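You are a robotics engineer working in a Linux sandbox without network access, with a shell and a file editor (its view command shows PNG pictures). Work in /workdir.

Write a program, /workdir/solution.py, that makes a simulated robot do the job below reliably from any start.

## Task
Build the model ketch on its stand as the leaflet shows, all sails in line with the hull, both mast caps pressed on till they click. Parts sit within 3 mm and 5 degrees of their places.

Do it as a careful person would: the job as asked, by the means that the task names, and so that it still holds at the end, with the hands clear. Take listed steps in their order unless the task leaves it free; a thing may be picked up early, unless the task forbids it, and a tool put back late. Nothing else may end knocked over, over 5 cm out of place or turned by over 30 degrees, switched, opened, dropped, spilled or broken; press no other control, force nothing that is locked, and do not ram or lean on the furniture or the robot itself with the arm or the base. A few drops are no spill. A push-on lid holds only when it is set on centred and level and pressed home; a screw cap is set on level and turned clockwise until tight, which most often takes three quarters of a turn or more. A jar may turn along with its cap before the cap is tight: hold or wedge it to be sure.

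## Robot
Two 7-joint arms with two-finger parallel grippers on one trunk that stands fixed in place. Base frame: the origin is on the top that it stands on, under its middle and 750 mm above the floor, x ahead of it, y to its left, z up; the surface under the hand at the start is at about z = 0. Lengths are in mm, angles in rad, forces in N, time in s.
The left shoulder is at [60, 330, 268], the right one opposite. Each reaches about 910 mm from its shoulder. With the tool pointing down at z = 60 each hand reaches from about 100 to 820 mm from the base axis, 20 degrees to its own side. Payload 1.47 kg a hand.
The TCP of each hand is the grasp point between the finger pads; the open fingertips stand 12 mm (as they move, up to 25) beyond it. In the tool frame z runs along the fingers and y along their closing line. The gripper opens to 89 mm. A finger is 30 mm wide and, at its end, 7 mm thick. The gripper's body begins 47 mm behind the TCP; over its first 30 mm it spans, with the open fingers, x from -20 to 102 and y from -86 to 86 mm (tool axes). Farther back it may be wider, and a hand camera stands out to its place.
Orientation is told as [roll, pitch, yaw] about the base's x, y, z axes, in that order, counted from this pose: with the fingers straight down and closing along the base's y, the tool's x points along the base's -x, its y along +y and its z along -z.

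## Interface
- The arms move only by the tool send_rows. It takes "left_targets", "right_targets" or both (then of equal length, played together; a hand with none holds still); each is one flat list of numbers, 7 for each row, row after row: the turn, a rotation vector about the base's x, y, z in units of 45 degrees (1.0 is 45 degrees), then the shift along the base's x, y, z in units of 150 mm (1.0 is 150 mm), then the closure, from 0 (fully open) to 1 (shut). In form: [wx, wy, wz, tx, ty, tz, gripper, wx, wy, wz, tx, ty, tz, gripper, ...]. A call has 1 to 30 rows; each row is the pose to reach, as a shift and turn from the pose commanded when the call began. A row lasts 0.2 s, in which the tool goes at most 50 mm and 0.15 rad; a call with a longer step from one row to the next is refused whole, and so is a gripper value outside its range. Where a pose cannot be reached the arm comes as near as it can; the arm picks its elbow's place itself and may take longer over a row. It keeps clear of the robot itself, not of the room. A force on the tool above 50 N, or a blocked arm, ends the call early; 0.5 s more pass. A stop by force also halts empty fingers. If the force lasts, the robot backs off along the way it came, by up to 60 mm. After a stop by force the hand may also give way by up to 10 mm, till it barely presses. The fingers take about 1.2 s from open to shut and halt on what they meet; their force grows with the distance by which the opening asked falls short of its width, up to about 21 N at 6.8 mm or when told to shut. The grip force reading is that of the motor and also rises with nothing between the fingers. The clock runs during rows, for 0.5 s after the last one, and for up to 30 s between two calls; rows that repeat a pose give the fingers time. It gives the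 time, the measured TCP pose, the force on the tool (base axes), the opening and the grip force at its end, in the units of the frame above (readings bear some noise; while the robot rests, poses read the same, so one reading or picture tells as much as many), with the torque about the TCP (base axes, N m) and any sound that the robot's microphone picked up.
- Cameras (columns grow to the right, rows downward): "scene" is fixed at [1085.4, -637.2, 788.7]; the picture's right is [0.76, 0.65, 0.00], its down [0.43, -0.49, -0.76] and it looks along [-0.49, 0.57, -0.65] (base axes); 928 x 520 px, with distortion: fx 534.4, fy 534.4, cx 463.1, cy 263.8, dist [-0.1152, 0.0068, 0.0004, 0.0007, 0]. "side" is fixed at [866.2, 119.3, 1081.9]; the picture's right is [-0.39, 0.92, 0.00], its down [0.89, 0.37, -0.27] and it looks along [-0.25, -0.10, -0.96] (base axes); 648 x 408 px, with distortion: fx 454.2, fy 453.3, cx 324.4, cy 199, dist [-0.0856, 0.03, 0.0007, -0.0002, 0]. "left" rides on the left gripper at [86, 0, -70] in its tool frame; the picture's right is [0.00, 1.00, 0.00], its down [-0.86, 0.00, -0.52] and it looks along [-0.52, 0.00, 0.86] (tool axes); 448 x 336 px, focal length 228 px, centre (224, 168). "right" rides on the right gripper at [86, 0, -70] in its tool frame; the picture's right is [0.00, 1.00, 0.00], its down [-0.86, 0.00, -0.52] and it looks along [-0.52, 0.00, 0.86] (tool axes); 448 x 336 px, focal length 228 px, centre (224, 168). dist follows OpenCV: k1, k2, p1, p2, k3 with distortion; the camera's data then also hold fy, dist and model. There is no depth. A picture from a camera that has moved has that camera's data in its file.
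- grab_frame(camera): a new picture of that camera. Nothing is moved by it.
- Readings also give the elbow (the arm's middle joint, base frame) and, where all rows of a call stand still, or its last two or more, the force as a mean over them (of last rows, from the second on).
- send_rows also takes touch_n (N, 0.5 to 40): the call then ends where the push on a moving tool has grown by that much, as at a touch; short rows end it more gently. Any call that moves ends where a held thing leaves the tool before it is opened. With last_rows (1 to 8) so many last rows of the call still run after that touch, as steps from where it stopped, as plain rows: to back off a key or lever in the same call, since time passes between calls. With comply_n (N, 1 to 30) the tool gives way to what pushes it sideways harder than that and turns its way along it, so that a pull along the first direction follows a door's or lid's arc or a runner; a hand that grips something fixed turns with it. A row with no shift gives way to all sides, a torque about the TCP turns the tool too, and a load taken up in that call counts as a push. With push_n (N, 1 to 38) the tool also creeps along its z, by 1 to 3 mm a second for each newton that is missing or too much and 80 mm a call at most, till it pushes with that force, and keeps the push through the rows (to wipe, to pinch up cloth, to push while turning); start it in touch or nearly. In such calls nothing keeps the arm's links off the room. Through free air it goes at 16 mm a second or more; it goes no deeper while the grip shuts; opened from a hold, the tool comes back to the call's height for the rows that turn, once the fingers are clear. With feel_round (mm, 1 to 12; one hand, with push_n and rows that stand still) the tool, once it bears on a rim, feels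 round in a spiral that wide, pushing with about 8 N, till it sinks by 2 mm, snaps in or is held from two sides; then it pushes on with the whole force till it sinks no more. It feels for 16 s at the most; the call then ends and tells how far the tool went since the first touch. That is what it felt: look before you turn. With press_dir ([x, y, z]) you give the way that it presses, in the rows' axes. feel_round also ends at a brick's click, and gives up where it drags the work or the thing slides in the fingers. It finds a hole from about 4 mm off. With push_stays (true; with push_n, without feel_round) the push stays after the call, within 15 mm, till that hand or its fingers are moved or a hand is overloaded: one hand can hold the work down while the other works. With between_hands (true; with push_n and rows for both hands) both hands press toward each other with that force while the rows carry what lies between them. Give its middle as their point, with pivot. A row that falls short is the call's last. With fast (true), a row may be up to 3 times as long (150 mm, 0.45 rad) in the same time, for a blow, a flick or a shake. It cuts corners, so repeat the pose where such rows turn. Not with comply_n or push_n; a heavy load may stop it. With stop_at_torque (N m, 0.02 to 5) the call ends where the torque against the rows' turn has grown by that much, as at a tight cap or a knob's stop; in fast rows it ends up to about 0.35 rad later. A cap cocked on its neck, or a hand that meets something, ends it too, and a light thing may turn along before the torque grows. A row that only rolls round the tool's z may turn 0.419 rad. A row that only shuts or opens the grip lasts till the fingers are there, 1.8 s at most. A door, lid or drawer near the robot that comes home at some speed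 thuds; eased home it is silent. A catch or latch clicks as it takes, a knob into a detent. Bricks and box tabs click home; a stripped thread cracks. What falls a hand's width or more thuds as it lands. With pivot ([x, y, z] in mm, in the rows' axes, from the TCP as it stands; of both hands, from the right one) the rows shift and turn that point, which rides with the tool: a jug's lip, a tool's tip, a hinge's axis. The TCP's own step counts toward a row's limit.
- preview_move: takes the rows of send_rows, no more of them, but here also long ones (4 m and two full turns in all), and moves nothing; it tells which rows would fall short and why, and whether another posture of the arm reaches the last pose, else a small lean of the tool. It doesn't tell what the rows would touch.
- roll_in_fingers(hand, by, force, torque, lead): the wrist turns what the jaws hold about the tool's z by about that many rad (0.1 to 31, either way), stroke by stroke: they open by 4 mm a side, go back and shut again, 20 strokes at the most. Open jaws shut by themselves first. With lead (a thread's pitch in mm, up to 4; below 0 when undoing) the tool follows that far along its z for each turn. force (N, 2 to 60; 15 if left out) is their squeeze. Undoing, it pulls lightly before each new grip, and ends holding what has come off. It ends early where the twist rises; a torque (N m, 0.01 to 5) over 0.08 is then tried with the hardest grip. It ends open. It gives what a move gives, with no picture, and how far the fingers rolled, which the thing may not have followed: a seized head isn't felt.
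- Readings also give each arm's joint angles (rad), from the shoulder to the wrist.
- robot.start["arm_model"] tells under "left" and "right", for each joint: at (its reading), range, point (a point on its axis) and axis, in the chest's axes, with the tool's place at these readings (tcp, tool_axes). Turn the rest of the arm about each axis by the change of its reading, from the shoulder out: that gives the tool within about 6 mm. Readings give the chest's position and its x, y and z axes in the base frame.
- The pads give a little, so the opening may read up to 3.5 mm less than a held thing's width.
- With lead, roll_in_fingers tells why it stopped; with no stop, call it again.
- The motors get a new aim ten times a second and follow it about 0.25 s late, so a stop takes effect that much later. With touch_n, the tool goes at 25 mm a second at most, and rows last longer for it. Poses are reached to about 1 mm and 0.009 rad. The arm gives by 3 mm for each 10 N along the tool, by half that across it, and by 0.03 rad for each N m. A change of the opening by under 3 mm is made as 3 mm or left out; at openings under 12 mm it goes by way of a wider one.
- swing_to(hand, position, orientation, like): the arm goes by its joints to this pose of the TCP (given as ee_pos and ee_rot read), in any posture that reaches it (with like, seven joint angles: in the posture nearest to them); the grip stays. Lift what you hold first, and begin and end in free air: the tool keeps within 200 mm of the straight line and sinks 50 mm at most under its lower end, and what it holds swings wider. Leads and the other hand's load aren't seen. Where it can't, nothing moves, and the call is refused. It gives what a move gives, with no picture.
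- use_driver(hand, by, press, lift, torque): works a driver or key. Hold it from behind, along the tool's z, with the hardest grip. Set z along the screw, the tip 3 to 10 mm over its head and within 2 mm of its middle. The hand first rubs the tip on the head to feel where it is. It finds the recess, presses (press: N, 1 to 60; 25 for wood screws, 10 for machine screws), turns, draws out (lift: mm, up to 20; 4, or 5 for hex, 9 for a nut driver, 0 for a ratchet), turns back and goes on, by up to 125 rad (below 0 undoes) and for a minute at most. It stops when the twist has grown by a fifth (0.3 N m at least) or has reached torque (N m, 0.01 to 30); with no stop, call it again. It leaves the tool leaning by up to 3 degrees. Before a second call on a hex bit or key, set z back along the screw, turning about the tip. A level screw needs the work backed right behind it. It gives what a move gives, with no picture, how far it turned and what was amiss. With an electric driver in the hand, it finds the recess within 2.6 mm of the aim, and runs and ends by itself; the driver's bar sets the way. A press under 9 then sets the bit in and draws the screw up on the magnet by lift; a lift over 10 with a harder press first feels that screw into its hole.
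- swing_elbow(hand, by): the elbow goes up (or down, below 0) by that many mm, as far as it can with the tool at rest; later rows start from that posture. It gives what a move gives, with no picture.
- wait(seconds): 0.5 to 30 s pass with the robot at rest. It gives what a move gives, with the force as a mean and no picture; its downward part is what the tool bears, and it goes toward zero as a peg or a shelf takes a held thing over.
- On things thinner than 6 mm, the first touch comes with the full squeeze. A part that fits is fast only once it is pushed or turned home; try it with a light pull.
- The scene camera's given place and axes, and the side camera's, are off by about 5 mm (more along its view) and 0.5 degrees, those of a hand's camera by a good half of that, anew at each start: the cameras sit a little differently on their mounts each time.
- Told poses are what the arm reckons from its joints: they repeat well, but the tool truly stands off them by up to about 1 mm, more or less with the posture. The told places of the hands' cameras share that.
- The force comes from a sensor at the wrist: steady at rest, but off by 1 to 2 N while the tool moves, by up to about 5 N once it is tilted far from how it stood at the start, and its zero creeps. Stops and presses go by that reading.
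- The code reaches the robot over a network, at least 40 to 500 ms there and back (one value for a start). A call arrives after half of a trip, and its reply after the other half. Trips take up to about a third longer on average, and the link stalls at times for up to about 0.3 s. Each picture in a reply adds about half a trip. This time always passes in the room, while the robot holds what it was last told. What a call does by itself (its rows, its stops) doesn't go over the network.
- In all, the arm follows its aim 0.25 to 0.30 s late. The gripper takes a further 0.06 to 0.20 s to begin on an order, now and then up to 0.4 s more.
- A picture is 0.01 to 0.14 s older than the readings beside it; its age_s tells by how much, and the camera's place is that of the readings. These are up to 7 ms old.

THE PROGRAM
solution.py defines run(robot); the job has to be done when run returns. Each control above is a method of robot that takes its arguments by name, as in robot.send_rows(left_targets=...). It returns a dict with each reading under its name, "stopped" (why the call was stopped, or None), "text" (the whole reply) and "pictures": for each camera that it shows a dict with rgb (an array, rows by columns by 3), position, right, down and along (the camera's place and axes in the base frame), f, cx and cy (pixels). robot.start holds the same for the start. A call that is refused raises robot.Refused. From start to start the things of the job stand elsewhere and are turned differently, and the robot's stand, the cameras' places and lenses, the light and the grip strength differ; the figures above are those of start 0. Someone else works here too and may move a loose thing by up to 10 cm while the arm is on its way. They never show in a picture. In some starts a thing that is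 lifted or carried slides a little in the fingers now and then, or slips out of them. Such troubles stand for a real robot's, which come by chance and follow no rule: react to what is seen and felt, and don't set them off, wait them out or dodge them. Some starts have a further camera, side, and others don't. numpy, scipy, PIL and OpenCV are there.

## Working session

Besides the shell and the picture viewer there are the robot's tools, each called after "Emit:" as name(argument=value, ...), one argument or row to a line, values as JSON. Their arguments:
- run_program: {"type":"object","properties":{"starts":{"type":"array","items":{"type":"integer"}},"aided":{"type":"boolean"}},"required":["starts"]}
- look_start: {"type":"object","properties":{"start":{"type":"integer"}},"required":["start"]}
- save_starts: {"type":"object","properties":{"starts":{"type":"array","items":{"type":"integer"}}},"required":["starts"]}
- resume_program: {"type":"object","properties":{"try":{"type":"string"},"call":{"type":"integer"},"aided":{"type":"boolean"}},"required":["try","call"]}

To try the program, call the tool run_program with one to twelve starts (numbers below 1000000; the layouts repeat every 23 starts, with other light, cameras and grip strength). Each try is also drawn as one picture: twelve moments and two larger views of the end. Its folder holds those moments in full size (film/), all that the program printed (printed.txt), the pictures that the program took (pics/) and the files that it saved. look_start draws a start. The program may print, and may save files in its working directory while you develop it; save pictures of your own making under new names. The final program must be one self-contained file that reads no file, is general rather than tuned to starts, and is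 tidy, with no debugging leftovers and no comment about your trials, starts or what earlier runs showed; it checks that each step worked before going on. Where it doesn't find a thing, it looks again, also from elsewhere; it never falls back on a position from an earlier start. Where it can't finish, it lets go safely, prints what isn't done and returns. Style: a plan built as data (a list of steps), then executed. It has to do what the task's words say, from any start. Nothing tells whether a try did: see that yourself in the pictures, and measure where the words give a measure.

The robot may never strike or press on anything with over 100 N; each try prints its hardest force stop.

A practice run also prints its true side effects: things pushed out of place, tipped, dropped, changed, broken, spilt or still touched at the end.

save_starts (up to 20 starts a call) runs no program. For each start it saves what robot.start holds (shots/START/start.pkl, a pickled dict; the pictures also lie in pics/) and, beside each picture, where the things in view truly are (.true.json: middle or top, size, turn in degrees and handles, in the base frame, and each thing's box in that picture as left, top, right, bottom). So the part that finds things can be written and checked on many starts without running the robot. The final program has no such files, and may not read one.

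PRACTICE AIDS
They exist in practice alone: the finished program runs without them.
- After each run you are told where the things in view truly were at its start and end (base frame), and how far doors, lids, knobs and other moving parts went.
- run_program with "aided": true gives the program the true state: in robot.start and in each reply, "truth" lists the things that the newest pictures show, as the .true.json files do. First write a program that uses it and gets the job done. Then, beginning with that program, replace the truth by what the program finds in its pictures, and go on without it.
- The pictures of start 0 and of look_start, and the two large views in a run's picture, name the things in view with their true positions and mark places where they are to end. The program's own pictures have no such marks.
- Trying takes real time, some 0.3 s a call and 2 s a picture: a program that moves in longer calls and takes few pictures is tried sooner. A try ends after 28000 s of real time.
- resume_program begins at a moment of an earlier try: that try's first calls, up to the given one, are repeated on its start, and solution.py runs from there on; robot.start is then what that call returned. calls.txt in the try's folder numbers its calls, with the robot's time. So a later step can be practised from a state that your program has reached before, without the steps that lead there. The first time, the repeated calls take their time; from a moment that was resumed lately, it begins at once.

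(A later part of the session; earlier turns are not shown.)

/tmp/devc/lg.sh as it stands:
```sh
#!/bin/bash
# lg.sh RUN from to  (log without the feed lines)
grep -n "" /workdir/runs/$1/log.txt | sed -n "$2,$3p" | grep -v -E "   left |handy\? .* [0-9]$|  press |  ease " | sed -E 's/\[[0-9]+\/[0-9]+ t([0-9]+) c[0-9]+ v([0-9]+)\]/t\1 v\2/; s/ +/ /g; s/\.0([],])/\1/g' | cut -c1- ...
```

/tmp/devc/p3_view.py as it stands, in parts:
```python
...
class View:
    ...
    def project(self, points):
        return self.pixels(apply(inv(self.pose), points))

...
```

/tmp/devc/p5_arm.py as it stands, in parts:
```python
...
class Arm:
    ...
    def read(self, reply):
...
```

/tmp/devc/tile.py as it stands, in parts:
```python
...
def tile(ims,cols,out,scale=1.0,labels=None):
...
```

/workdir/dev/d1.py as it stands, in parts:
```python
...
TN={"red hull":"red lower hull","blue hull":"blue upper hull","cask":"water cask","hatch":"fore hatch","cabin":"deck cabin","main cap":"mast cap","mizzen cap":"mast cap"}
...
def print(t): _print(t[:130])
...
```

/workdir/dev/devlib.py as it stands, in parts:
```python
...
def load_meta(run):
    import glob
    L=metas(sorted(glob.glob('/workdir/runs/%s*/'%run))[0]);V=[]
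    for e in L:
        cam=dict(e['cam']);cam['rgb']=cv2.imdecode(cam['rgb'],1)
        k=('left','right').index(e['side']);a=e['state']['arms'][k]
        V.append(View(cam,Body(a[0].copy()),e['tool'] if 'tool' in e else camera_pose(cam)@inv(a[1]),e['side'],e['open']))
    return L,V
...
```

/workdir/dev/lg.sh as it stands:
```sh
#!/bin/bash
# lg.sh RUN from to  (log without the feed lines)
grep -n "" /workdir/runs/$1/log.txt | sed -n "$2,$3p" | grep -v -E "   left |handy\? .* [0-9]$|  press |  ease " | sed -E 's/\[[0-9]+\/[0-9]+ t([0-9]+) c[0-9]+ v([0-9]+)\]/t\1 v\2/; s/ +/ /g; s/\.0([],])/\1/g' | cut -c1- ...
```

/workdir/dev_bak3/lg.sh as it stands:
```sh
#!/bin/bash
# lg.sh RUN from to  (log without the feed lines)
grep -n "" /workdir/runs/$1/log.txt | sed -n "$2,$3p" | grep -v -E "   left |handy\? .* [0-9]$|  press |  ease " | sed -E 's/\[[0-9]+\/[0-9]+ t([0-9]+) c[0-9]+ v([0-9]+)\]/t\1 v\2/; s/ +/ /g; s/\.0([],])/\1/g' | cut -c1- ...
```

Emit:
run_program(
  starts=[53,54,58,61,62,63,64,65,66,68],
  aided=true,
)

```text
start 53: the program ran to its end; ended at 2898 s after 1532 calls; force stops 0; side effects: none; picture: runs/033_start53/film.png
truly, at the start (base frame, mm): red lower hull middle [699.0, -433.0, 28.0], turned -105.0 degrees; blue upper hull middle [675.0, 180.0, 34.0], turned 90.0 degrees; rudder middle [600.0, -402.0, 49.0], turned 90.0 degrees; bowsprit middle [600.0, 259.0, 25.0], turned -85.0 degrees; deck cabin middle [587.0, -507.0, 15.0], turned 172.0 degrees; lifebuoy middle [717.0, -172.0, 15.0], turned 50.0 degrees; water cask middle [705.0, -68.0, 21.0], turned 180.0 degrees; dinghy middle [558.0, 165.0, 19.0], turned 107.0 degrees; fore hatch middle [540.0, 277.0, 18.0], turned -132.0 degrees; long mast middle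 [525.0, 345.0, 109.0], turned 90.0 degrees; short mast middle [525.0, -445.0, 71.0], turned 90.0 degrees; large sail middle [410.0, -346.0, 75.0], turned 90.0 degrees; topsail middle [410.0, 306.0, 42.0], turned 90.0 degrees; small sail middle [495.0, -349.0, 63.0], turned 90.0 degrees; foresail middle [490.0, 238.0, 84.0], turned 90.0 degrees; mast cap middle [672.0, -76.0, 18.0], turned -97.0 degrees
truly, at the end (base frame, mm): red lower hull middle [500.0, -60.0, 58.0], turned 90.0 degrees; blue upper hull middle [500.0, -60.0, 88.0], turned 90.0 degrees; rudder middle [500.0, -211.0, 78.0], turned 90.0 degrees; bowsprit middle [500.0, 102.0, 91.0], turned -148.0 degrees; deck cabin middle [500.0, -127.0, 101.0], turned 90.0 degrees; lifebuoy middle [500.0, -127.0, 111.0], turned -21.0 degrees; water cask middle [500.0, -95.0, 97.0], turned 86.0 degrees; dinghy middle [500.0, -53.0, 95.0], turned 90.0 degrees; fore hatch middle [500.0, 10.0, 94.0], turned 90.0 degrees; long mast middle [500.0, -18.0, 185.0], turned -68.0 degrees; short mast middle [500.0, -162.0, 147.0], turned 124.0 degrees; large sail middle [499.0, -78.0, 175.0], turned 89.0 degrees; topsail middle [497.0, -58.0, 236.0], turned 87.0 degrees; small sail middle [500.0, -200.0, 162.0], turned 90.0 degrees; foresail middle [500.0, 71.0, 160.0], turned 90.0 degrees; mast cap middle [431.0, 81.0, 18.0], turned -129.0 degrees
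[2365/252 t1892 c1196 v209] SETBACK no grasp serves for the mizzen cap
[2566/327 t2047 c1249 v217] SETBACK no grasp serves for the mizzen cap
[2754/401 t2202 c1300 v225] SETBACK no grasp serves for the mizzen cap
[2931/470 t2361 c1352 v233] SETBACK no grasp serves for the mizzen cap
[3119/543 t2516 c1405 v241] SETBACK no grasp serves for the mizzen cap
[3294/613 t2675 c1459 v249] SETBACK no grasp serves for the mizzen cap
[3484/686 t2831 c1513 v257] SETBACK no grasp serves for the mizzen cap
Stopped: no grasp serves for the mizzen cap. Not done: fit mizzen cap, press mizzen cap, fit main cap, press main cap, check rudde

start 54: the program ran to its end; ended at 1929 s after 1461 calls; force stops 0; side effects: none; picture: runs/033_start54/film.png
truly, at the start (base frame, mm): red lower hull middle [625.0, -330.0, 28.0], turned 90.0 degrees; blue upper hull middle [683.0, 77.0, 31.0], turned -92.0 degrees; rudder middle [550.0, -452.0, 49.0], turned 90.0 degrees; bowsprit middle [550.0, 209.0, 25.0], turned -75.0 degrees; deck cabin middle [527.0, -306.0, 25.0], turned -30.0 degrees; lifebuoy middle [644.0, -146.0, 15.0], turned -29.0 degrees; water cask middle [484.0, -243.0, 21.0], turned -105.0 degrees; dinghy middle [596.0, 120.0, 19.0], turned 56.0 degrees; fore hatch middle [474.0, 63.0, 18.0], turned 113.0 degrees; long mast middle [475.0, 295.0, 109.0], turned 90.0 degrees; short mast middle [475.0, -495.0, 71.0], turned 90.0 degrees; large sail middle [360.0, -396.0, 75.0], turned 90.0 degrees; topsail middle [360.0, 256.0, 42.0], turned 90.0 degrees; small sail middle [445.0, -399.0, 63.0], turned 90.0 degrees; foresail middle [440.0, 188.0, 84.0], turned 90.0 degrees; mast cap middle [540.0, -208.0, 18.0], turned -34.0 degrees
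truly, at the end (base frame, mm): red lower hull middle [450.0, -109.0, 58.0], turned 90.0 degrees; blue upper hull middle [450.0, -109.0, 88.0], turned 90.0 degrees; rudder middle [451.0, -260.0, 78.0], turned 90.0 degrees; bowsprit middle [449.0, 53.0, 91.0], turned -99.0 degrees; deck cabin middle [451.0, -176.0, 101.0], turned -90.0 degrees; lifebuoy middle [451.0, -176.0, 111.0], turned -52.0 degrees; water cask middle [451.0, -144.0, 97.0], turned -56.0 degrees; dinghy middle [450.0, -101.0, 95.0], turned 90.0 degrees; fore hatch middle [450.0, -38.0, 94.0], turned 0.0 degrees; long mast middle [450.0, -67.0, 185.0], turned -57.0 degrees; short mast middle [450.0, -211.0, 147.0], turned -163.0 degrees; large sail middle [449.0, -127.0, 174.0], turned 90.0 degrees; topsail middle [449.0, -107.0, 236.0], turned 89.0 degrees; small sail middle [450.0, -249.0, 162.0], turned 89.0 degrees; foresail middle [449.0, 22.0, 160.0], turned 90.0 degrees; mast cap middle [450.0, -212.0, 204.0], turned -71.0 degrees
The ketch is built.

start 58: the program ran to its end; ended at 3041 s after 2006 calls; force stops 0; side effects: none; picture: runs/033_start58/film.png
truly, at the start (base frame, mm): red lower hull middle [675.0, -280.0, 28.0], turned 90.0 degrees; blue upper hull middle [675.0, 180.0, 34.0], turned 90.0 degrees; rudder middle [600.0, -402.0, 49.0], turned 90.0 degrees; bowsprit middle [600.0, 259.0, 25.0], turned -78.0 degrees; deck cabin middle [458.0, -437.0, 25.0], turned -26.0 degrees; lifebuoy middle [686.0, -42.0, 15.0], turned 169.0 degrees; water cask middle [571.0, -27.0, 21.0], turned 109.0 degrees; dinghy middle [730.0, -67.0, 13.0], turned 93.0 degrees; fore hatch middle [570.0, -122.0, 18.0], turned -10.0 degrees; long mast middle [525.0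, 345.0, 109.0], turned 90.0 degrees; short mast middle [525.0, -445.0, 71.0], turned 90.0 degrees; large sail middle [410.0, -346.0, 75.0], turned 90.0 degrees; topsail middle [410.0, 306.0, 42.0], turned 90.0 degrees; small sail middle [495.0, -349.0, 63.0], turned 90.0 degrees; foresail middle [490.0, 238.0, 84.0], turned 90.0 degrees; mast cap middle [568.0, 151.0, 18.0], turned 29.0 degrees
truly, at the end (base frame, mm): red lower hull middle [500.0, -60.0, 58.0], turned 90.0 degrees; blue upper hull middle [500.0, -59.0, 88.0], turned 90.0 degrees; rudder middle [499.0, -210.0, 78.0], turned 90.0 degrees; bowsprit middle [502.0, 103.0, 91.0], turned -157.0 degrees; deck cabin middle [499.0, -127.0, 101.0], turned -91.0 degrees; lifebuoy middle [499.0, -127.0, 111.0], turned 4.0 degrees; water cask middle [500.0, -94.0, 97.0], turned 32.0 degrees; dinghy middle [500.0, -52.0, 95.0], turned -91.0 degrees; fore hatch middle [501.0, 11.0, 94.0], turned 89.0 degrees; long mast middle [500.0, -17.0, 185.0], turned 176.0 degrees; short mast middle [499.0, -161.0, 147.0], turned -80.0 degrees; large sail middle [500.0, -78.0, 175.0], turned 90.0 degrees; topsail middle [577.0, -288.0, 15.0], turned -82.0 degrees; small sail middle [498.0, -200.0, 162.0], turned 88.0 degrees; foresail middle [490.0, 239.0, 84.0], turned 90.0 degrees; mast cap middle [570.0, 152.0, 18.0], turned 36.0 degrees
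[1259/145 t880 c581 v96] SETBACK the grip missed the dinghy
[2015/204 t1575 c1071 v185] SETBACK the topsail slipped out
[2204/236 t1761 c1183 v204] SETBACK the topsail slipped out
[2455/287 t2020 c1352 v233] SETBACK no grasp serves for the topsail
[2771/333 t2268 c1512 v258] SETBACK no grasp serves for the topsail
[3036/378 t2511 c1671 v283] SETBACK no grasp serves for the topsail
[3335/423 t2757 c1830 v308] SETBACK no grasp serves for the topsail
[3579/468 t3000 c1989 v333] SETBACK no grasp serves for the topsail
Stopped: no grasp serves for the topsail. Not done: fit topsail, fit foresail, fit mizzen cap, press mizzen cap, fit main cap, pre

start 61: the program ran to its end; ended at 312 s after 143 calls; force stops 0; side effects: none; picture: runs/033_start61/film.png
truly, at the start (base frame, mm): red lower hull middle [725.0, -380.0, 28.0], turned 90.0 degrees; blue upper hull middle [770.0, 92.0, 34.0], turned -84.0 degrees; rudder middle [650.0, -502.0, 49.0], turned 90.0 degrees; bowsprit middle [650.0, 159.0, 25.0], turned -90.0 degrees; deck cabin middle [650.0, -405.0, 25.0], turned 90.0 degrees; lifebuoy middle [630.0, -236.0, 15.0], turned -74.0 degrees; water cask middle [700.0, -106.0, 21.0], turned -13.0 degrees; dinghy middle [584.0, -304.0, 19.0], turned 142.0 degrees; fore hatch middle [780.0, -347.0, 13.0], turned -80.0 degrees; long mast middle [575.0, 245.0, 109.0], turned 90.0 degrees; short mast middle [575.0, -545.0, 71.0], turned 90.0 degrees; large sail middle [460.0, -446.0, 75.0], turned 90.0 degrees; topsail middle [460.0, 206.0, 42.0], turned 90.0 degrees; small sail middle [545.0, -449.0, 63.0], turned 90.0 degrees; foresail middle [540.0, 138.0, 84.0], turned 90.0 degrees; mast cap middle [784.0, -97.0, 8.0], turned 83.0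 degrees
truly, at the end (base frame, mm): red lower hull middle [725.0, -380.0, 28.0], turned 90.0 degrees; blue upper hull middle [769.0, 92.0, 34.0], turned -84.0 degrees; rudder middle [650.0, -502.0, 49.0], turned 90.0 degrees; bowsprit middle [650.0, 159.0, 25.0], turned -90.0 degrees; deck cabin middle [650.0, -405.0, 25.0], turned 90.0 degrees; lifebuoy middle [630.0, -236.0, 15.0], turned -74.0 degrees; water cask middle [700.0, -106.0, 21.0], turned -13.0 degrees; dinghy middle [584.0, -304.0, 19.0], turned 142.0 degrees; fore hatch middle [780.0, -346.0, 13.0], turned -81.0 degrees; long mast middle [575.0, 245.0, 109.0], turned 90.0 degrees; short mast middle [575.0, -545.0, 71.0], turned 90.0 degrees; large sail middle [460.0, -446.0, 75.0], turned 90.0 degrees; topsail middle [460.0, 206.0, 42.0], turned 90.0 degrees; small sail middle [545.0, -449.0, 62.0], turned 90.0 degrees; foresail middle [540.0, 139.0, 84.0], turned 90.0 degrees; mast cap middle [784.0, -97.0, 8.0], turned 83.0 degrees
[512/83 t263 c132 v24] SETBACK the blue hull cannot be made out in the hand
[609/136 t263 c132 v24] SETBACK no view of the stand
[751/193 t263 c132 v24] SETBACK no view of the stand
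[812/249 t263 c132 v24] SETBACK no view of the stand
[874/303 t263 c132 v24] SETBACK no view of the stand
[940/357 t263 c132 v24] SETBACK no view of the stand
[1011/411 t263 c132 v24] SETBACK no view of the stand
Stopped: no view of the stand. Not done: fit red hull, fit blue hull, fit rudder, fit bowsprit, fit cask, fit hatch, fit dinghy, f

start 62: the program ran to its end; ended at 2557 s after 1769 calls; force stops 0; side effects: none; picture: runs/033_start62/film.png
truly, at the start (base frame, mm): red lower hull middle [675.0, -280.0, 28.0], turned 90.0 degrees; blue upper hull middle [707.0, 187.0, 34.0], turned -88.0 degrees; rudder middle [600.0, -402.0, 49.0], turned 90.0 degrees; bowsprit middle [600.0, 259.0, 25.0], turned -90.0 degrees; deck cabin middle [516.0, -489.0, 20.0], turned -37.0 degrees; lifebuoy middle [612.0, -191.0, 15.0], turned -163.0 degrees; water cask middle [549.0, 111.0, 21.0], turned 111.0 degrees; dinghy middle [610.0, 73.0, 19.0], turned -114.0 degrees; fore hatch middle [657.0, -60.0, 18.0], turned -164.0 degrees; long mast middle [525.0, 345.0, 109.0], turned 90.0 degrees; short mast middle [525.0, -445.0, 71.0], turned 90.0 degrees; large sail middle [410.0, -346.0, 75.0], turned 90.0 degrees; topsail middle [410.0, 306.0, 42.0], turned 90.0 degrees; small sail middle [495.0, -349.0, 63.0], turned 90.0 degrees; foresail middle [490.0, 238.0, 84.0], turned 90.0 degrees; mast cap middle [626.0, 399.0, 7.0], turned -87.0 degrees
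truly, at the end (base frame, mm): red lower hull middle [500.0, -59.0, 58.0], turned 90.0 degrees; blue upper hull middle [500.0, -59.0, 88.0], turned 90.0 degrees; rudder middle [501.0, -209.0, 78.0], turned 90.0 degrees; bowsprit middle [499.0, 103.0, 91.0], turned -90.0 degrees; deck cabin middle [500.0, -127.0, 101.0], turned 90.0 degrees; lifebuoy middle [499.0, -127.0, 111.0], turned 160.0 degrees; water cask middle [500.0, -94.0, 97.0], turned 36.0 degrees; dinghy middle [500.0, -51.0, 95.0], turned -90.0 degrees; fore hatch middle [499.0, 12.0, 94.0], turned 1.0 degrees; long mast middle [500.0, -17.0, 185.0], turned 59.0 degrees; short mast middle [500.0, -160.0, 147.0], turned -79.0 degrees; large sail middle [501.0, -77.0, 175.0], turned 92.0 degrees; topsail middle [501.0, -56.0, 236.0], turned 92.0 degrees; small sail middle [500.0, -199.0, 162.0], turned 89.0 degrees; foresail middle [499.0, 72.0, 160.0], turned 90.0 degrees; mast cap middle [499.0, -19.0, 280.0], turned -149.0 degrees
[915/145 t444 c265 v46] SETBACK the blue hull does not sit right
[1737/227 t1190 c822 v150] SETBACK the short mast does not go in
The ketch is built.

start 63: the program ran to its end; ended at 3933 s after 2650 calls; force stops 0; side effects: none; picture: runs/033_start63/film.png
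truly, at the start (base frame, mm): red lower hull middle [625.0, -330.0, 28.0], turned 90.0 degrees; blue upper hull middle [614.0, 230.0, 34.0], turned 91.0 degrees; rudder middle [550.0, -452.0, 49.0], turned 90.0 degrees; bowsprit middle [550.0, 209.0, 25.0], turned -77.0 degrees; deck cabin middle [456.0, -563.0, 15.0], turned 80.0 degrees; lifebuoy middle [664.0, -135.0, 15.0], turned 141.0 degrees; water cask middle [594.0, -7.0, 21.0], turned -92.0 degrees; dinghy middle [490.0, -287.0, 19.0], turned 161.0 degrees; fore hatch middle [634.0, -81.0, 18.0], turned 20.0 degrees; long mast middle [475.0, 295.0, 109.0], turned 90.0 degrees; short mast middle [475.0, -495.0, 71.0], turned 90.0 degrees; large sail middle [360.0, -396.0, 75.0], turned 90.0 degrees; topsail middle [360.0, 256.0, 42.0], turned 90.0 degrees; small sail middle [445.0, -399.0, 63.0], turned 90.0 degrees; foresail middle [440.0, 188.0, 84.0], turned 90.0 degrees; mast cap middle [680.0, 37.0, 7.0], turned -85.0 degrees
truly, at the end (base frame, mm): red lower hull middle [450.0, -110.0, 58.0], turned 90.0 degrees; blue upper hull middle [450.0, -110.0, 88.0], turned 90.0 degrees; rudder middle [451.0, -261.0, 78.0], turned 90.0 degrees; bowsprit middle [448.0, 52.0, 91.0], turned -130.0 degrees; deck cabin middle [450.0, -177.0, 101.0], turned 90.0 degrees; lifebuoy middle [449.0, -177.0, 111.0], turned 112.0 degrees; water cask middle [450.0, -145.0, 97.0], turned -169.0 degrees; dinghy middle [450.0, -103.0, 95.0], turned -90.0 degrees; fore hatch middle [450.0, -39.0, 94.0], turned 0.0 degrees; long mast middle [450.0, -68.0, 185.0], turned -117.0 degrees; short mast middle [450.0, -211.0, 147.0], turned -33.0 degrees; large sail middle [457.0, -128.0, 174.0], turned 97.0 degrees; topsail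 middle [353.0, -121.0, 12.0], turned -171.0 degrees; small sail middle [451.0, -250.0, 162.0], turned 91.0 degrees; foresail middle [453.0, 162.0, 102.0], turned 87.0 degrees; mast cap middle [680.0, 37.0, 7.0], turned -85.0 degrees
[994/147 t602 c431 v77] SETBACK the grip missed the hatch
[1559/192 t1117 c817 v149] SETBACK the long mast slipped out
[2099/241 t1590 c1163 v212] SETBACK the foresail slipped out
[2588/310 t2186 c1550 v294] SETBACK the foresail is not where it was
[2794/349 t2386 c1670 v320] SETBACK the foresail is not where it was
[3081/394 t2725 c1885 v362] SETBACK no grasp serves for the foresail
[3363/434 t3005 c2066 v404] SETBACK no grasp serves for the foresail
[3924/505 t3721 c2526 v497] SETBACK the foresail is not where it was
[4093/543 t3889 c2632 v524] SETBACK no grasp serves for the foresail
Stopped: no grasp serves for the foresail. Not done: fit foresail, fit mizzen cap, press mizzen cap, fit main cap, press main cap,

start 64: the program ran to its end; ended at 5309 s after 2885 calls; force stops 0; side effects: none; picture: runs/033_start64/film.png
truly, at the start (base frame, mm): red lower hull middle [725.0, -330.0, 28.0], turned 90.0 degrees; blue upper hull middle [725.0, 130.0, 34.0], turned 90.0 degrees; rudder middle [650.0, -452.0, 49.0], turned 90.0 degrees; bowsprit middle [650.0, 209.0, 25.0], turned -77.0 degrees; deck cabin middle [626.0, -354.0, 25.0], turned 128.0 degrees; lifebuoy middle [603.0, -283.0, 15.0], turned -98.0 degrees; water cask middle [640.0, 26.0, 21.0], turned -91.0 degrees; dinghy middle [751.0, -98.0, 19.0], turned 40.0 degrees; fore hatch middle [641.0, -83.0, 18.0], turned 106.0 degrees; long mast middle [575.0, 295.0, 109.0], turned 90.0 degrees; short mast middle [575.0, -495.0, 71.0], turned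 90.0 degrees; large sail middle [460.0, -396.0, 75.0], turned 90.0 degrees; topsail middle [460.0, 256.0, 42.0], turned 90.0 degrees; small sail middle [545.0, -399.0, 63.0], turned 90.0 degrees; foresail middle [540.0, 188.0, 84.0], turned 90.0 degrees; mast cap middle [585.0, 24.0, 18.0], turned -37.0 degrees
truly, at the end (base frame, mm): red lower hull middle [550.0, -110.0, 58.0], turned 90.0 degrees; blue upper hull middle [550.0, -110.0, 88.0], turned 90.0 degrees; rudder middle [551.0, -261.0, 78.0], turned 90.0 degrees; bowsprit middle [549.0, 52.0, 91.0], turned -154.0 degrees; deck cabin middle [551.0, -178.0, 101.0], turned 90.0 degrees; lifebuoy middle [551.0, -178.0, 111.0], turned -116.0 degrees; water cask middle [551.0, -144.0, 97.0], turned -30.0 degrees; dinghy middle [550.0, -103.0, 95.0], turned 90.0 degrees; fore hatch middle [550.0, -40.0, 94.0], turned 1.0 degrees; long mast middle [550.0, -65.0, 185.0], turned 54.0 degrees; short mast middle [551.0, -210.0, 147.0], turned -96.0 degrees; large sail middle [460.0, -397.0, 75.0], turned 90.0 degrees; topsail middle [460.0, 256.0, 41.0], turned 90.0 degrees; small sail middle [575.0, -371.0, 40.0], turned 115.0 degrees; foresail middle [540.0, 189.0, 84.0], turned 90.0 degrees; mast cap middle [622.0, 86.0, 18.0], turned 152.0 degrees
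[2031/228 t1444 c853 v151] SETBACK the small sail slipped out
[2389/281 t1935 c1101 v202] SETBACK the small sail is not where it was
[2922/337 t2614 c1465 v272] SETBACK the small sail is not where it was
[3516/394 t3395 c1878 v353] SETBACK the small sail is not where it was
[4168/459 t4274 c2339 v440] SETBACK the small sail is not where it was
[4311/490 t4439 c2427 v463] SETBACK the small sail is not where it was
[4908/553 t5259 c2865 v546] SETBACK the small sail is not where it was
Stopped: the small sail is not where it was. Not done: fit small sail, fit large sail, fit topsail, fit foresail, fit mizzen cap,

start 65: the program ran to its end; ended at 4717 s after 2636 calls; force stops 0; side effects: none; picture: runs/033_start65/film.png
truly, at the start (base frame, mm): red lower hull middle [725.0, -280.0, 28.0], turned 90.0 degrees; blue upper hull middle [769.0, 217.0, 34.0], turned 90.0 degrees; rudder middle [650.0, -402.0, 49.0], turned 90.0 degrees; bowsprit middle [650.0, 259.0, 25.0], turned -94.0 degrees; deck cabin middle [722.0, -484.0, 21.0], turned -84.0 degrees; lifebuoy middle [596.0, 67.0, 15.0], turned 40.0 degrees; water cask middle [719.0, -52.0, 21.0], turned -46.0 degrees; dinghy middle [614.0, -253.0, 19.0], turned -169.0 degrees; fore hatch middle [711.0, -11.0, 18.0], turned -88.0 degrees; long mast middle [575.0, 345.0, 109.0], turned 90.0 degrees; short mast middle [575.0, -445.0, 71.0], turned 90.0 degrees; large sail middle [460.0, -346.0, 75.0], turned 90.0 degrees; topsail middle [460.0, 306.0, 42.0], turned 90.0 degrees; small sail middle [545.0, -349.0, 63.0], turned 90.0 degrees; foresail middle [540.0, 238.0, 84.0], turned 90.0 degrees; mast cap middle [620.0, 243.0, 18.0], turned 144.0 degrees
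truly, at the end (base frame, mm): red lower hull middle [550.0, -60.0, 58.0], turned 90.0 degrees; blue upper hull middle [550.0, -60.0, 88.0], turned 90.0 degrees; rudder middle [549.0, -211.0, 78.0], turned 90.0 degrees; bowsprit middle [550.0, 102.0, 91.0], turned -155.0 degrees; deck cabin middle [549.0, -128.0, 101.0], turned 89.0 degrees; lifebuoy middle [550.0, -128.0, 111.0], turned 119.0 degrees; water cask middle [550.0, -95.0, 97.0], turned -143.0 degrees; dinghy middle [550.0, -52.0, 95.0], turned 90.0 degrees; fore hatch middle [550.0, 11.0, 94.0], turned 180.0 degrees; long mast middle [550.0, -18.0, 185.0], turned -70.0 degrees; short mast middle [549.0, -162.0, 147.0], turned 108.0 degrees; large sail middle [555.0, -78.0, 175.0], turned 95.0 degrees; topsail middle [446.0, 309.0, 42.0], turned 68.0 degrees; small sail middle [549.0, -200.0, 162.0], turned 90.0 degrees; foresail middle [540.0, 239.0, 84.0], turned 90.0 degrees; mast cap middle [575.0, 195.0, 18.0], turned 150.0 degrees
[962/122 t576 c322 v55] SETBACK the bowsprit slipped out
[1591/169 t1172 c692 v123] SETBACK the lifebuoy has slid too far in the fingers
[2292/227 t1822 c1092 v190] SETBACK the topsail slipped out
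[2873/301 t2544 c1491 v266] SETBACK no grasp serves for the topsail
[2981/336 t2641 c1528 v272] SETBACK no grasp serves for the topsail
[3420/404 t3163 c1811 v328] SETBACK no grasp serves for the topsail
[3821/465 t3677 c2092 v383] SETBACK no grasp serves for the topsail
[4446/538 t4490 c2537 v466] SETBACK no grasp serves for the topsail
[4618/581 t4675 c2622 v481] SETBACK no grasp serves for the topsail
Stopped: no grasp serves for the topsail. Not done: fit topsail, fit foresail, fit mizzen cap, press mizzen cap, fit main cap, pre

start 66: the program ran to its end; ended at 3518 s after 1817 calls; force stops 0; side effects: none; picture: runs/033_start66/film.png
truly, at the start (base frame, mm): red lower hull middle [675.0, -280.0, 28.0], turned 90.0 degrees; blue upper hull middle [706.0, 261.0, 34.0], turned 97.0 degrees; rudder middle [600.0, -402.0, 49.0], turned 90.0 degrees; bowsprit middle [600.0, 259.0, 25.0], turned -88.0 degrees; deck cabin middle [584.0, -279.0, 25.0], turned -152.0 degrees; lifebuoy middle [689.0, -22.0, 15.0], turned -144.0 degrees; water cask middle [552.0, -219.0, 21.0], turned -170.0 degrees; dinghy middle [710.0, -74.0, 19.0], turned 11.0 degrees; fore hatch middle [555.0, 132.0, 18.0], turned -103.0 degrees; long mast middle [525.0, 345.0, 109.0], turned 90.0 degrees; short mast middle [525.0, -445.0, 71.0], turned 90.0 degrees; large sail middle [410.0, -346.0, 75.0], turned 90.0 degrees; topsail middle [410.0, 306.0, 42.0], turned 90.0 degrees; small sail middle [495.0, -349.0, 63.0], turned 90.0 degrees; foresail middle [490.0, 238.0, 84.0], turned 90.0 degrees; mast cap middle [734.0, 19.0, 8.0], turned 56.0 degrees
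truly, at the end (base frame, mm): red lower hull middle [500.0, -59.0, 58.0], turned 90.0 degrees; blue upper hull middle [500.0, -59.0, 88.0], turned 90.0 degrees; rudder middle [500.0, -210.0, 78.0], turned 90.0 degrees; bowsprit middle [500.0, 103.0, 91.0], turned -127.0 degrees; deck cabin middle [500.0, -127.0, 101.0], turned 90.0 degrees; lifebuoy middle [500.0, -127.0, 111.0], turned 160.0 degrees; water cask middle [500.0, -94.0, 97.0], turned -68.0 degrees; dinghy middle [500.0, -52.0, 95.0], turned -90.0 degrees; fore hatch middle [500.0, 11.0, 94.0], turned 180.0 degrees; long mast middle [500.0, -17.0, 185.0], turned 103.0 degrees; short mast middle [500.0, -161.0, 147.0], turned -147.0 degrees; large sail middle [502.0, -78.0, 175.0], turned 92.0 degrees; topsail middle [502.0, -57.0, 236.0], turned 93.0 degrees; small sail middle [499.0, -199.0, 162.0], turned 89.0 degrees; foresail middle [500.0, 72.0, 160.0], turned 90.0 degrees; mast cap middle [734.0, 19.0, 8.0], turned 56.0 degrees
[3811/1166 t2539 c1484 v251] SETBACK no grasp serves for the main cap
[4021/1269 t2691 c1537 v259] SETBACK no grasp serves for the main cap
[4211/1366 t2841 c1589 v267] SETBACK no grasp serves for the main cap
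[4399/1462 t2990 c1640 v275] SETBACK no grasp serves for the main cap
[4595/1561 t3139 c1690 v283] SETBACK no grasp serves for the main cap
[4786/1661 t3298 c1746 v291] SETBACK no grasp serves for the main cap
[4971/1761 t3450 c1800 v299] SETBACK no grasp serves for the main cap
Stopped: no grasp serves for the main cap. Not done: fit main cap, press main cap, check rudder, check bowsprit, check cask, check

start 68: the program ran to its end; ended at 2256 s after 1592 calls; force stops 0; side effects: none; picture: runs/033_start68/film.png
truly, at the start (base frame, mm): red lower hull middle [675.0, -280.0, 28.0], turned 90.0 degrees; blue upper hull middle [675.0, 180.0, 34.0], turned 90.0 degrees; rudder middle [600.0, -402.0, 49.0], turned 90.0 degrees; bowsprit middle [600.0, 259.0, 25.0], turned -79.0 degrees; deck cabin middle [627.0, -489.0, 20.0], turned 79.0 degrees; lifebuoy middle [523.0, -201.0, 15.0], turned -174.0 degrees; water cask middle [540.0, 164.0, 21.0], turned -76.0 degrees; dinghy middle [719.0, -64.0, 19.0], turned -84.0 degrees; fore hatch middle [561.0, 244.0, 18.0], turned -131.0 degrees; long mast middle [525.0, 345.0, 109.0], turned 90.0 degrees; short mast middle [525.0, -445.0, 71.0], turned 90.0 degrees; large sail middle [410.0, -346.0, 75.0], turned 90.0 degrees; topsail middle [410.0, 306.0, 42.0], turned 90.0 degrees; small sail middle [495.0, -349.0, 63.0], turned 90.0 degrees; foresail middle [490.0, 238.0, 84.0], turned 90.0 degrees; mast cap middle [576.0, 131.0, 18.0], turned 147.0 degrees
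truly, at the end (base frame, mm): red lower hull middle [500.0, -59.0, 58.0], turned 90.0 degrees; blue upper hull middle [500.0, -59.0, 88.0], turned 90.0 degrees; rudder middle [500.0, -210.0, 78.0], turned 90.0 degrees; bowsprit middle [500.0, 103.0, 91.0], turned -121.0 degrees; deck cabin middle [500.0, -126.0, 101.0], turned -90.0 degrees; lifebuoy middle [500.0, -126.0, 111.0], turned -162.0 degrees; water cask middle [500.0, -93.0, 97.0], turned -168.0 degrees; dinghy middle [500.0, -52.0, 95.0], turned 90.0 degrees; fore hatch middle [500.0, 11.0, 94.0], turned 90.0 degrees; long mast middle [500.0, -17.0, 185.0], turned 13.0 degrees; short mast middle [500.0, -161.0, 147.0], turned -46.0 degrees; large sail middle [501.0, -77.0, 175.0], turned 91.0 degrees; topsail middle [500.0, -57.0, 236.0], turned 91.0 degrees; small sail middle [500.0, -199.0, 162.0], turned 90.0 degrees; foresail middle [500.0, 72.0, 160.0], turned 90.0 degrees; mast cap middle [500.0, -162.0, 204.0], turned -77.0 degrees
[1476/197 t1021 c691 v119] SETBACK the cabin is not where it was
The ketch is built.
```

```bash
cd /workdir; sort -k2 -n /tmp/mem.txt | tail -1; pkill -f "sleep 60"; for s in 53 54 58 61 62 63 64 65 66 68; do tail -1 runs/033_start$s/log.txt; done; for s in 58 63 64 65; do echo == $s; grep -B4 -A1 "slipped out" runs/033_start$s/log.txt | sed -E 's/\[[0-9]+\/[0-9]+ t([0-9]+) c[0-9]+ v([0-9]+)\]/t\1 v\2/; s/ +/ /g; s/\.0([],])/\1/g' | cut -c1-150 | grep -v -E "hover|gripped"; done
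```

```text
03:06:31 3159 824
[3538/699 t2897 c1532 v259] END rss 504 MB
[2553/278 t1928 c1461 v246] END rss 481 MB
[3615/481 t3041 c2006 v335] END rss 487 MB
[1102/462 t311 c143 v24] END rss 320 MB
[3097/345 t2557 c1769 v303] END rss 446 MB
[4132/556 t3933 c2650 v526] END rss 497 MB
[4952/566 t5309 c2885 v548] END rss 462 MB
[4657/594 t4716 c2636 v483] END rss 479 MB
[5018/1774 t3517 c1817 v301] END rss 486 MB
[2775/303 t2256 c1592 v261] END rss 435 MB
== 58
t1573 v185 held [0.71 0.7 ] gain [ 0. -0.01] opening 13.5 moved [ 0.4 -0.5 -0.4] [-0.2 0.3 -0.8] force [ 0. -0.1 0. ]
t1575 v185 HEARD thud
t1575 v185 STOPPED stopped in row 7 (left hand): the held thing left the tool; the commanded pose is now the 
t1575 v185 SETBACK the topsail slipped out
t1598 v187 review blue hull 0.54 [0.8 0.4]
--
t1754 v203 held [0.71 0.73] gain [0.01 0.02] opening 62.7 moved [-0.1 -0.1 0.8] [-0.3 -1.4 0.2] force [-1.2 -0.5 0.8]
t1757 v204 held [0.71 0.73] gain [0.01 0.02] opening 62.7 moved [-0.1 -0. 1.5] [-0.4 -2.3 0.4] force [-0.8 -0.7 0.9]
t1761 v204 SETBACK the topsail slipped out
t1784 v206 review blue hull 0.52 [0.7 0.2]
== 63
t1113 v149 held [0.63 0.61] gain [0.01 0. ] opening 8.1 moved [ 0.2 -0.1 0. ] [0.1 0.3 0. ] force [-0.3 -0.3 -0.4]
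t1117 v149 HEARD thud
t1117 v149 STOPPED stopped in row 8 (left hand): the held thing left the tool; the commanded pose is now the 
t1117 v149 SETBACK the long mast slipped out
t1119 v149 HEARD thud
--
t1587 v212 held [0.64 0.67] gain [0.04 0.03] opening 2.8 moved [-0. -0. -0.] [ 0. -0.1 -0. ] force [ 0.3 -0.4 -0.2]
t1590 v212 STOPPED stopped in row 3 (right hand): the held thing left the tool; the commanded pose is now the
t1590 v212 SETBACK the foresail slipped out
t1603 v214 review blue hull 0.59 [1.6 0.4]
== 64
t1441 v151 held [0.67 0.68] gain [0.02 0.02] opening 13.6 moved [-0.3 -0.6 0.2] [-0.1 -0.4 0.8] force [-0.3 0.1 -0.6]
t1444 v151 STOPPED stopped in row 4 (right hand): the held thing left the tool; the commanded pose is now the
t1444 v151 SETBACK the small sail slipped out
t1466 v153 review blue hull 0.61 [0.4 0.2]
== 65
t548 v52 take bowsprit left cost 8.9 tilt 14 grasp [48.4 0. 22. ] z [ 0.26 0. -0.97] x [-0.97 0. -0.26] open 26
t576 v55 STOPPED stopped in row 1 (left hand): the held thing left the tool; the commanded pose is now the 
t576 v55 SETBACK the bowsprit slipped out
t595 v57 review blue hull 0.57 [0.8 0.2]
--
t1795 v187 take topsail left cost 3.0 tilt 14 grasp [ 2.3 0. 59.7] z [-0.26 0. -0.97] x [-0.97 0. 0.26] open 31.6
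t1822 v190 STOPPED stopped in row 7 (left hand): the held thing left the tool; the commanded pose is now the 
t1822 v190 SETBACK the topsail slipped out
t1856 v192 review blue hull 0.51 [0.8 0.2]
```

```bash
cd /workdir; ls runs/033_start63 runs/033_start63/film | head -40; python - <<'E'
from PIL import Image
im=Image.open('/workdir/runs/033_start63/film.png');print(im.size)
E
dev/lg.sh 033_start58 1 2000 | grep -n -A42 "topsail slipped" | head -75 | cut -d: -f2- | cut -c1-160
```

```text
runs/033_start63:
calls.pkl
calls.txt
film
film.png
log.txt
meta.pks
pics
printed.txt
solution.py

runs/033_start63/film:
00_0s.png
01_78s.png
02_198s.png
03_378s.png
04_709s.png
05_970s.png
06_1325s.png
07_1813s.png
08_2478s.png
09_2897s.png
10_3384s.png
11_3933s.png
(1280, 1000)
331:t1575 v185 SETBACK the topsail slipped out
t1598 v187 review blue hull 0.54 [0.8 0.4]
t1625 v190 search topsail 3 views perch 0 [0.67, 0.29, 0.17, 0.13]
t1643 v192 lead 0.69 0.28
t1643 v192 examined topsail ground 2 views 0.66 (0.69) at [441.7 182.1 15.7] hd 172.7 tilt 90.1 TRUE [442, 182, 15] 173.0 90
t1643 v192 handy? topsail None
t1643 v192 stopovers [99, 99, 104, 99, 99, 99, 99, 101] enough 100
t1643 v192 take topsail right cost 8.8 tilt 4 grasp [ 0. -17.1 31.5] z [ 0. 1. -0.] x [1. 0. 0.] open 81.0
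t1668 v193 hover 0.63 at [442.1 182. 15.8] hd 172.7 tilt 90.1 TRUE [442, 182, 15] 173.0 90
t1676 v194 gripped 62.7 force [-0.9 -0.3 0.7]
t1679 v196 held [0.73 0.74] gain [-0. -0.] opening 62.7 moved [ 0.6 0.3 -0.2] [0.2 0.4 0.1] force [-1.2 -0.5 0.4]
t1702 v197 held [0.74 0.28] gain [-0. -0.] opening 62.7 moved [-0.1 0.1 1.8] [-0.3 3.7 0. ] force [-0.9 -0.4 0.3]
t1732 v199 lead 0.72 0.27
t1732 v199 examined topsail ground 2 views 0.70 (0.72) at [ 585.7 -258. 15.6] hd -56.4 tilt 90.4 TRUE [586, -258, 15] -56.0 90
t1732 v199 handy? topsail None
t1732 v199 stopovers [99, 99, 99, 99, 99, 99, 99, 101] enough 101
t1732 v199 take topsail right cost 8.9 tilt 4 grasp [ 0. -17.1 31.5] z [ 0. 1. -0.] x [-1. 0. 0.] open 81.0
t1743 v200 hover 0.77 at [ 585.5 -257.4 15.8] hd -56.6 tilt 90.3 TRUE [586, -258, 15] -56.0 90
t1751 v201 gripped 62.7 force [-0.8 -0.7 1.1]
t1754 v203 held [0.71 0.73] gain [0.01 0.02] opening 62.7 moved [-0.1 -0.1 0.8] [-0.3 -1.4 0.2] force [-1.2 -0.5 0.8]
t1757 v204 held [0.71 0.73] gain [0.01 0.02] opening 62.7 moved [-0.1 -0. 1.5] [-0.4 -2.3 0.4] force [-0.8 -0.7 0.9]
357:t1761 v204 SETBACK the topsail slipped out
t1784 v206 review blue hull 0.52 [0.7 0.2]
t1820 v210 search topsail 4 views perch 0 [0.54, 0.36, 0.34, 0.31]
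t1840 v212 lead 0.56 0.24
t1840 v212 examined topsail ground 2 views 0.53 (0.56) at [ 591.6 -257.7 15.3] hd -66.7 tilt 89.9 TRUE [583, -263, 15] -56.0 90
t1840 v212 handy? topsail None
t1840 v212 stopovers [100, 99, 99, 100, 99, 99, 99, 99] enough 101
t1840 v212 take topsail right cost 9.0 tilt 4 grasp [ 0. 17.1 31.5] z [-0. -1. 0.] x [-1. 0. -0.] open 81.0
t1853 v213 hover 0.66 at [ 591.7 -257.8 15.3] hd -66.7 tilt 89.8 TRUE [583, -263, 15] -56.0 90
t1860 v214 gripped 64.5 force [-1.2 -0.9 1.1]
t1864 v216 held [0.66 0.69] gain [0.06 0.04] opening 64.5 moved [1.3 1.2 2.5] [ 0.7 -4.8 -2.6] force [-1.2 -0.4 0.8]
t1867 v217 held [0.69 0.71] gain [0.04 0.03] opening 64.5 moved [1.3 1.1 3.2] [ 0.3 -5.3 -2.7] force [-1. -0.8 0.8]
t1894 v219 lead 0.51 0.23
t1894 v219 examined topsail ground 2 views 0.48 (0.51) at [ 589.4 -278.9 15.7] hd -94.9 tilt 89.8 TRUE [577, -284, 15] -84.0 90
t1894 v219 handy? topsail None
t1894 v219 stopovers [100, 99, 99, 99, 99, 100, 99, 99] enough 100
t1894 v219 take topsail right cost 8.8 tilt 3 grasp [ 0. 17.1 31.5] z [-0. -1. 0.] x [-1. 0. -0.] open 81.0
t1914 v220 hover 0.58 at [ 589. -279.1 15.7] hd -94.7 tilt 89.8 TRUE [577, -284, 15] -84.0 90
t1922 v221 gripped 64.5 force [-1.2 -0.6 0.8]
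t1926 v223 held [0.48 0.52] gain [0.25 0.23] opening 64.5 moved [ 0.4 0.2 -1.9] [ 0.8 2.5 -1.2] force [-1.2 -0.6 0.7]
t1928 v224 held [0.43 0.54] gain [0.26 0.21] opening 64.5 moved [ 0.6 0.3 -2.9] [ 0.6 3. -1.5] force [-0.8 -0.5 0.4]
t1958 v226 lead 0.49 0.21
t1958 v226 examined topsail ground 2 views 0.47 (0.49) at [ 589.4 -282.5 15.7] hd -93.6 tilt 89.9 TRUE [577, -288, 15] -83.0 90
t1958 v226 handy? topsail None
t1958 v226 stopovers [100, 99, 99, 99, 99, 99, 99, 99] enough 100
t1958 v226 take topsail right cost 8.8 tilt 3 grasp [ 0. 17.1 31.5] z [-0. -1. 0.] x [-1. 0. -0.] open 81.0
t1977 v227 hover 0.60 at [ 589. -282.9 15.7] hd -93.4 tilt 89.9 TRUE [577, -288, 15] -83.0 90
t1984 v228 gripped 64.5 force [-1. -0.6 0.7]
t1988 v230 held [0.5 0.55] gain [0.03 0.04] opening 64.5 moved [0.3 0.1 2.7] [ 0.5 -4.4 -1.2] force [-1.2 -0.1 0.5]
t1991 v231 held [0.45 0.56] gain [0.2 0.15] opening 64.5 moved [0.6 0.2 0.6] [ 0.6 -1.6 -1.4] force [-1. -0.9 0.5]
t2020 v233 lead 0.51 0.22
t2020 v233 examined topsail ground 2 views 0.49 (0.51) at [ 589.6 -283. 15.5] hd -94.2 tilt 90.0 TRUE [578, -288, 15] -83.0 90
t2020 v233 SETBACK no grasp serves for the topsail
t2045 v235 review blue hull 0.54 [0.8 0.2]
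t2078 v237 lead 0.53 0.20
t2078 v237 examined topsail ground 2 views 0.50 (0.53) at [ 590.1 -282.4 15.1] hd -94.2 tilt 90.4 TRUE [578, -288, 15] -83.0 90
t2078 v237 handy? topsail None
t2078 v237 stopovers [100, 99, 99, 99, 99, 100, 99, 99] enough 101
t2078 v237 take topsail right cost 9.2 tilt 4 grasp [ 0. 17.1 31.5] z [-0. -1. 0.] x [-1. 0. -0.] open 81.0
t2097 v238 hover 0.58 at [ 589.8 -282.5 15.1] hd -94.2 tilt 90.5 TRUE [578, -288, 15] -83.0 90
t2104 v239 gripped 64.5 force [-1. -0.5 1. ]
t2108 v241 held [0.4 0.46] gain [0.3 0.28] opening 64.5 moved [-0.2 -0.1 -4.8] [ 0.1 6.8 -1.1] force [-0.9 -0.3 0.9]
t2111 v242 held [0.4 0.48] gain [0.3 0.26] opening 64.5 moved [-0.3 0. -4.7] [ 0.1 7. -1.2] force [-0.9 -0.9 1. ]
```

```bash
cd /workdir/dev; for r in 63:foresail 64:"small sail" 65:topsail; do s=${r%%:*}; n=${r#*:}; echo == $s; ./lg.sh 033_start$s 1 3000 150 | grep -A22 "$n slipped" | grep -v -E "lead|review" | cut -d: -f2- | sed 's/examined/ex/'; done; cat > t48.py <<'E'
"t48 RUN 'views' name w h scale cols: crops round the true place of a part"
from devlib import *
exec(open("d1.py").read().split('def note')[0])
L,V=load_meta(sys.argv[1]);ims=[];ks=eval('['+sys.argv[2]+']');n=sys.argv[3];w,h,sc,cols=[float(x) for x in sys.argv[4:8]]
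for k in ks:
    c=np.array(L[k]['truth'][TN.get(n,n)]['centre'],float);u,v=V[k].project(c);H,W=V[k].rgb.shape[:2]
    u=int(np.clip(u-w/2,0,W-w));v=int(np.clip(v-h/2,0,H-h))
    ims.append(cv2.resize(V[k].rgb[v:v+int(h),u:u+int(w)],None,fx=sc,fy=sc,interpolation=cv2.INTER_CUBIC))
tile(ims,int(cols),'/workdir/v/a.png',1,ks)
E
```

```text
== 63
t1590 v212 SETBACK the foresail slipped out
t1635 v216 ex foresail holder 2 views 0.19 (0.21) at [440.7 182.2 86.6] hd 89.2 tilt 0.4 TRUE [449, 199, 87] 91.0 14
t1654 v221 search foresail 5 views perch 0 [0.22, 0.21, 0.2, 0.19]
t1669 v223 ex foresail ground 2 views 0.15 (0.20) at [402.4 268.4 12.5] hd -1.7 tilt 91.1 TRUE [449, 199, 87] 91.0 14
t1684 v226 ex foresail ground 3 views 0.26 (0.30) at [ 4.687e+02 3.217e+02 -2.000e-01] hd 136.0 tilt 90.1 TRUE [449, 199, 87] 91.0 14
t1700 v228 ex foresail ground 2 views 0.28 (0.38) at [510.2 326.4 10.7] hd -136.2 tilt 83.0 TRUE [449, 199, 87] 91.0 14
t1768 v238 search foresail 10 views perch 0 [0.28, 0.26, 0.24, 0.22]
t1791 v240 ex foresail ground 2 views 0.28 (0.32) at [ 386.4 -450.2 11.7] hd 90.1 tilt 90.1 TRUE [449, 199, 87] 91.0 14
t1802 v242 ex foresail ground 2 views 0.25 (0.30) at [ 601.6 -464. 11.2] hd 177.7 tilt 87.5 TRUE [448, 199, 87] 91.0 13
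t1821 v244 ex foresail ground 2 views 0.28 (0.31) at [601.7 265. 11.4] hd -177.4 tilt 87.4 TRUE [448, 199, 87] 91.0 13
t1853 v248 search foresail 4 views perch 76 [0.24, 0.14, 0.13, 0.12]
t1871 v250 ex foresail ground 2 views 0.28 (0.33) at [ 429.9 -181.7 88.6] hd 136.4 tilt 89.6 TRUE [448, 199, 87] 91.0 13
t1908 v255 search foresail 5 views perch 17 [0.13, 0.07, 0.03, -0.03]
t2062 v276 search foresail 21 views perch 0 [0.3, 0.24, 0.21, 0.17]
== 64
t1444 v151 SETBACK the small sail slipped out
t1491 v156 search small sail 3 views perch 0 [0.26, 0.02, -0.04, -0.13]
t1509 v158 ex small sail ground 2 views 0.29 (0.31) at [ 570.9 -361.1 15.7] hd -170.6 tilt 90.0 TRUE [575, -371, 40] 115.0 56
t1541 v161 search small sail 3 views perch 77 [-0.02, -0.05, -0.07, -0.08]
t1567 v165 search small sail 4 views perch 17 [0.16, 0.12, 0.05, -0.01]
t1660 v175 search small sail 10 views perch 0 [0.27, 0.11, 0.06, 0.03]
t1681 v177 ex small sail ground 2 views 0.36 (0.37) at [ 565.3 -368.1 15.6] hd 111.7 tilt 90.0 TRUE [575, -371, 40] 115.0 56
t1708 v179 ex small sail ground 2 views 0.07 (0.27) at [714.5 359.8 3.6] hd 73.3 tilt 90.3 TRUE [575, -371, 40] 115.0 56
t1708 v179 handy? small sail None
t1708 v179 stopovers [107, 107, 106, 104, 104, 104, 105, 104] enough 107
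t1740 v181 ex small sail ground 2 views 0.31 (0.31) at [ 565.4 -363.2 15.5] hd 105.8 tilt 90.1 TRUE [575, -371, 40] 115.0 56
t1759 v185 search small sail 4 views perch 0 [0.22, -0.01, -0.06, -0.07]
t1775 v187 ex small sail ground 2 views 0.20 (0.21) at [ 575.1 -359.5 15.4] hd -177.0 tilt 90.5 TRUE [575, -371, 40] 115.0 56
t1867 v197 search small sail 10 views perch 0 [0.29, 0.12, 0, -0.01]
t1886 v199 ex small sail ground 2 views 0.36 (0.36) at [ 565.1 -367.8 15.7] hd 111.6 tilt 90.2 TRUE [575, -371, 40] 115.0 56
== 65
t1822 v190 SETBACK the topsail slipped out
t1886 v194 ex topsail holder 2 views 0.12 (0.13) at [461.8 306.6 42.7] hd 91.5 tilt 1.4 TRUE [446, 309, 42] 68.0 1
t1903 v197 search topsail 3 views perch 0 [0.24, 0.2, 0.18, 0.18]
t1920 v199 ex topsail ground 2 views 0.18 (0.21) at [451.8 331. 15.4] hd 76.0 tilt 90.2 TRUE [446, 309, 42] 68.0 1
t1936 v201 ex topsail ground 2 views 0.13 (0.23) at [551.3 382.7 15.2] hd 153.8 tilt 89.6 TRUE [446, 309, 42] 68.0 1
t1953 v203 ex topsail ground 2 views 0.20 (0.21) at [478.4 355.1 15.4] hd -177.1 tilt 89.9 TRUE [446, 309, 42] 68.0 1
t2054 v214 search topsail 11 views perch 0 [0.24, 0.24, 0.21, 0.15]
t2080 v216 ex topsail ground 2 views 0.20 (0.22) at [728.8 355.1 4.4] hd -9.7 tilt 90.1 TRUE [446, 309, 42] 68.0 1
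t2101 v218 ex topsail ground 2 views 0.16 (0.17) at [450.1 328. 15.4] hd 79.8 tilt 90.0 TRUE [446, 309, 42] 68.0 1
t2118 v220 ex topsail ground 2 views 0.15 (0.16) at [751.5 325.4 15.4] hd 101.1 tilt 90.0 TRUE [446, 309, 42] 68.0 1
t2162 v224 search topsail 4 views perch 76 [0.25, 0.18, 0.16, 0.14]
t2189 v226 ex topsail ground 2 views 0.38 (0.47) at [568.5 -89.2 88.2] hd -116.9 tilt 90.1 TRUE [446, 309, 42] 68.0 1
t2189 v226 handy? topsail None
t2220 v228 ex topsail ground 2 views 0.32 (0.41) at [570.5 -87.8 91. ] hd -113.8 tilt 90.0 TRUE [446, 309, 42] 68.0 1
```

```bash
cd /workdir/dev; python t48.py 033_start63 214,215,217 foresail 300 260 1.3 3; cp ../v/a.png /tmp/1.png; python t48.py 033_start64 153,156,157 "small sail" 300 260 1.3 3; cp ../v/a.png /tmp/2.png;python t48.py 033_start65 192,193,194 topsail 300 260 1.3 3; cp ../v/a.png /tmp/3.png; python -c "
from PIL import Image
I=[Image.open('/tmp/%d.png'%k) for k in (1,2,3)];o=Image.new('RGB',(I[0].width,sum(i.height for i in I)))
for k,i in enumerate(I): o.paste(i,(0,k*I[0].height))
o.save('/workdir/v/a.png')"
```

```text
(no output)
```

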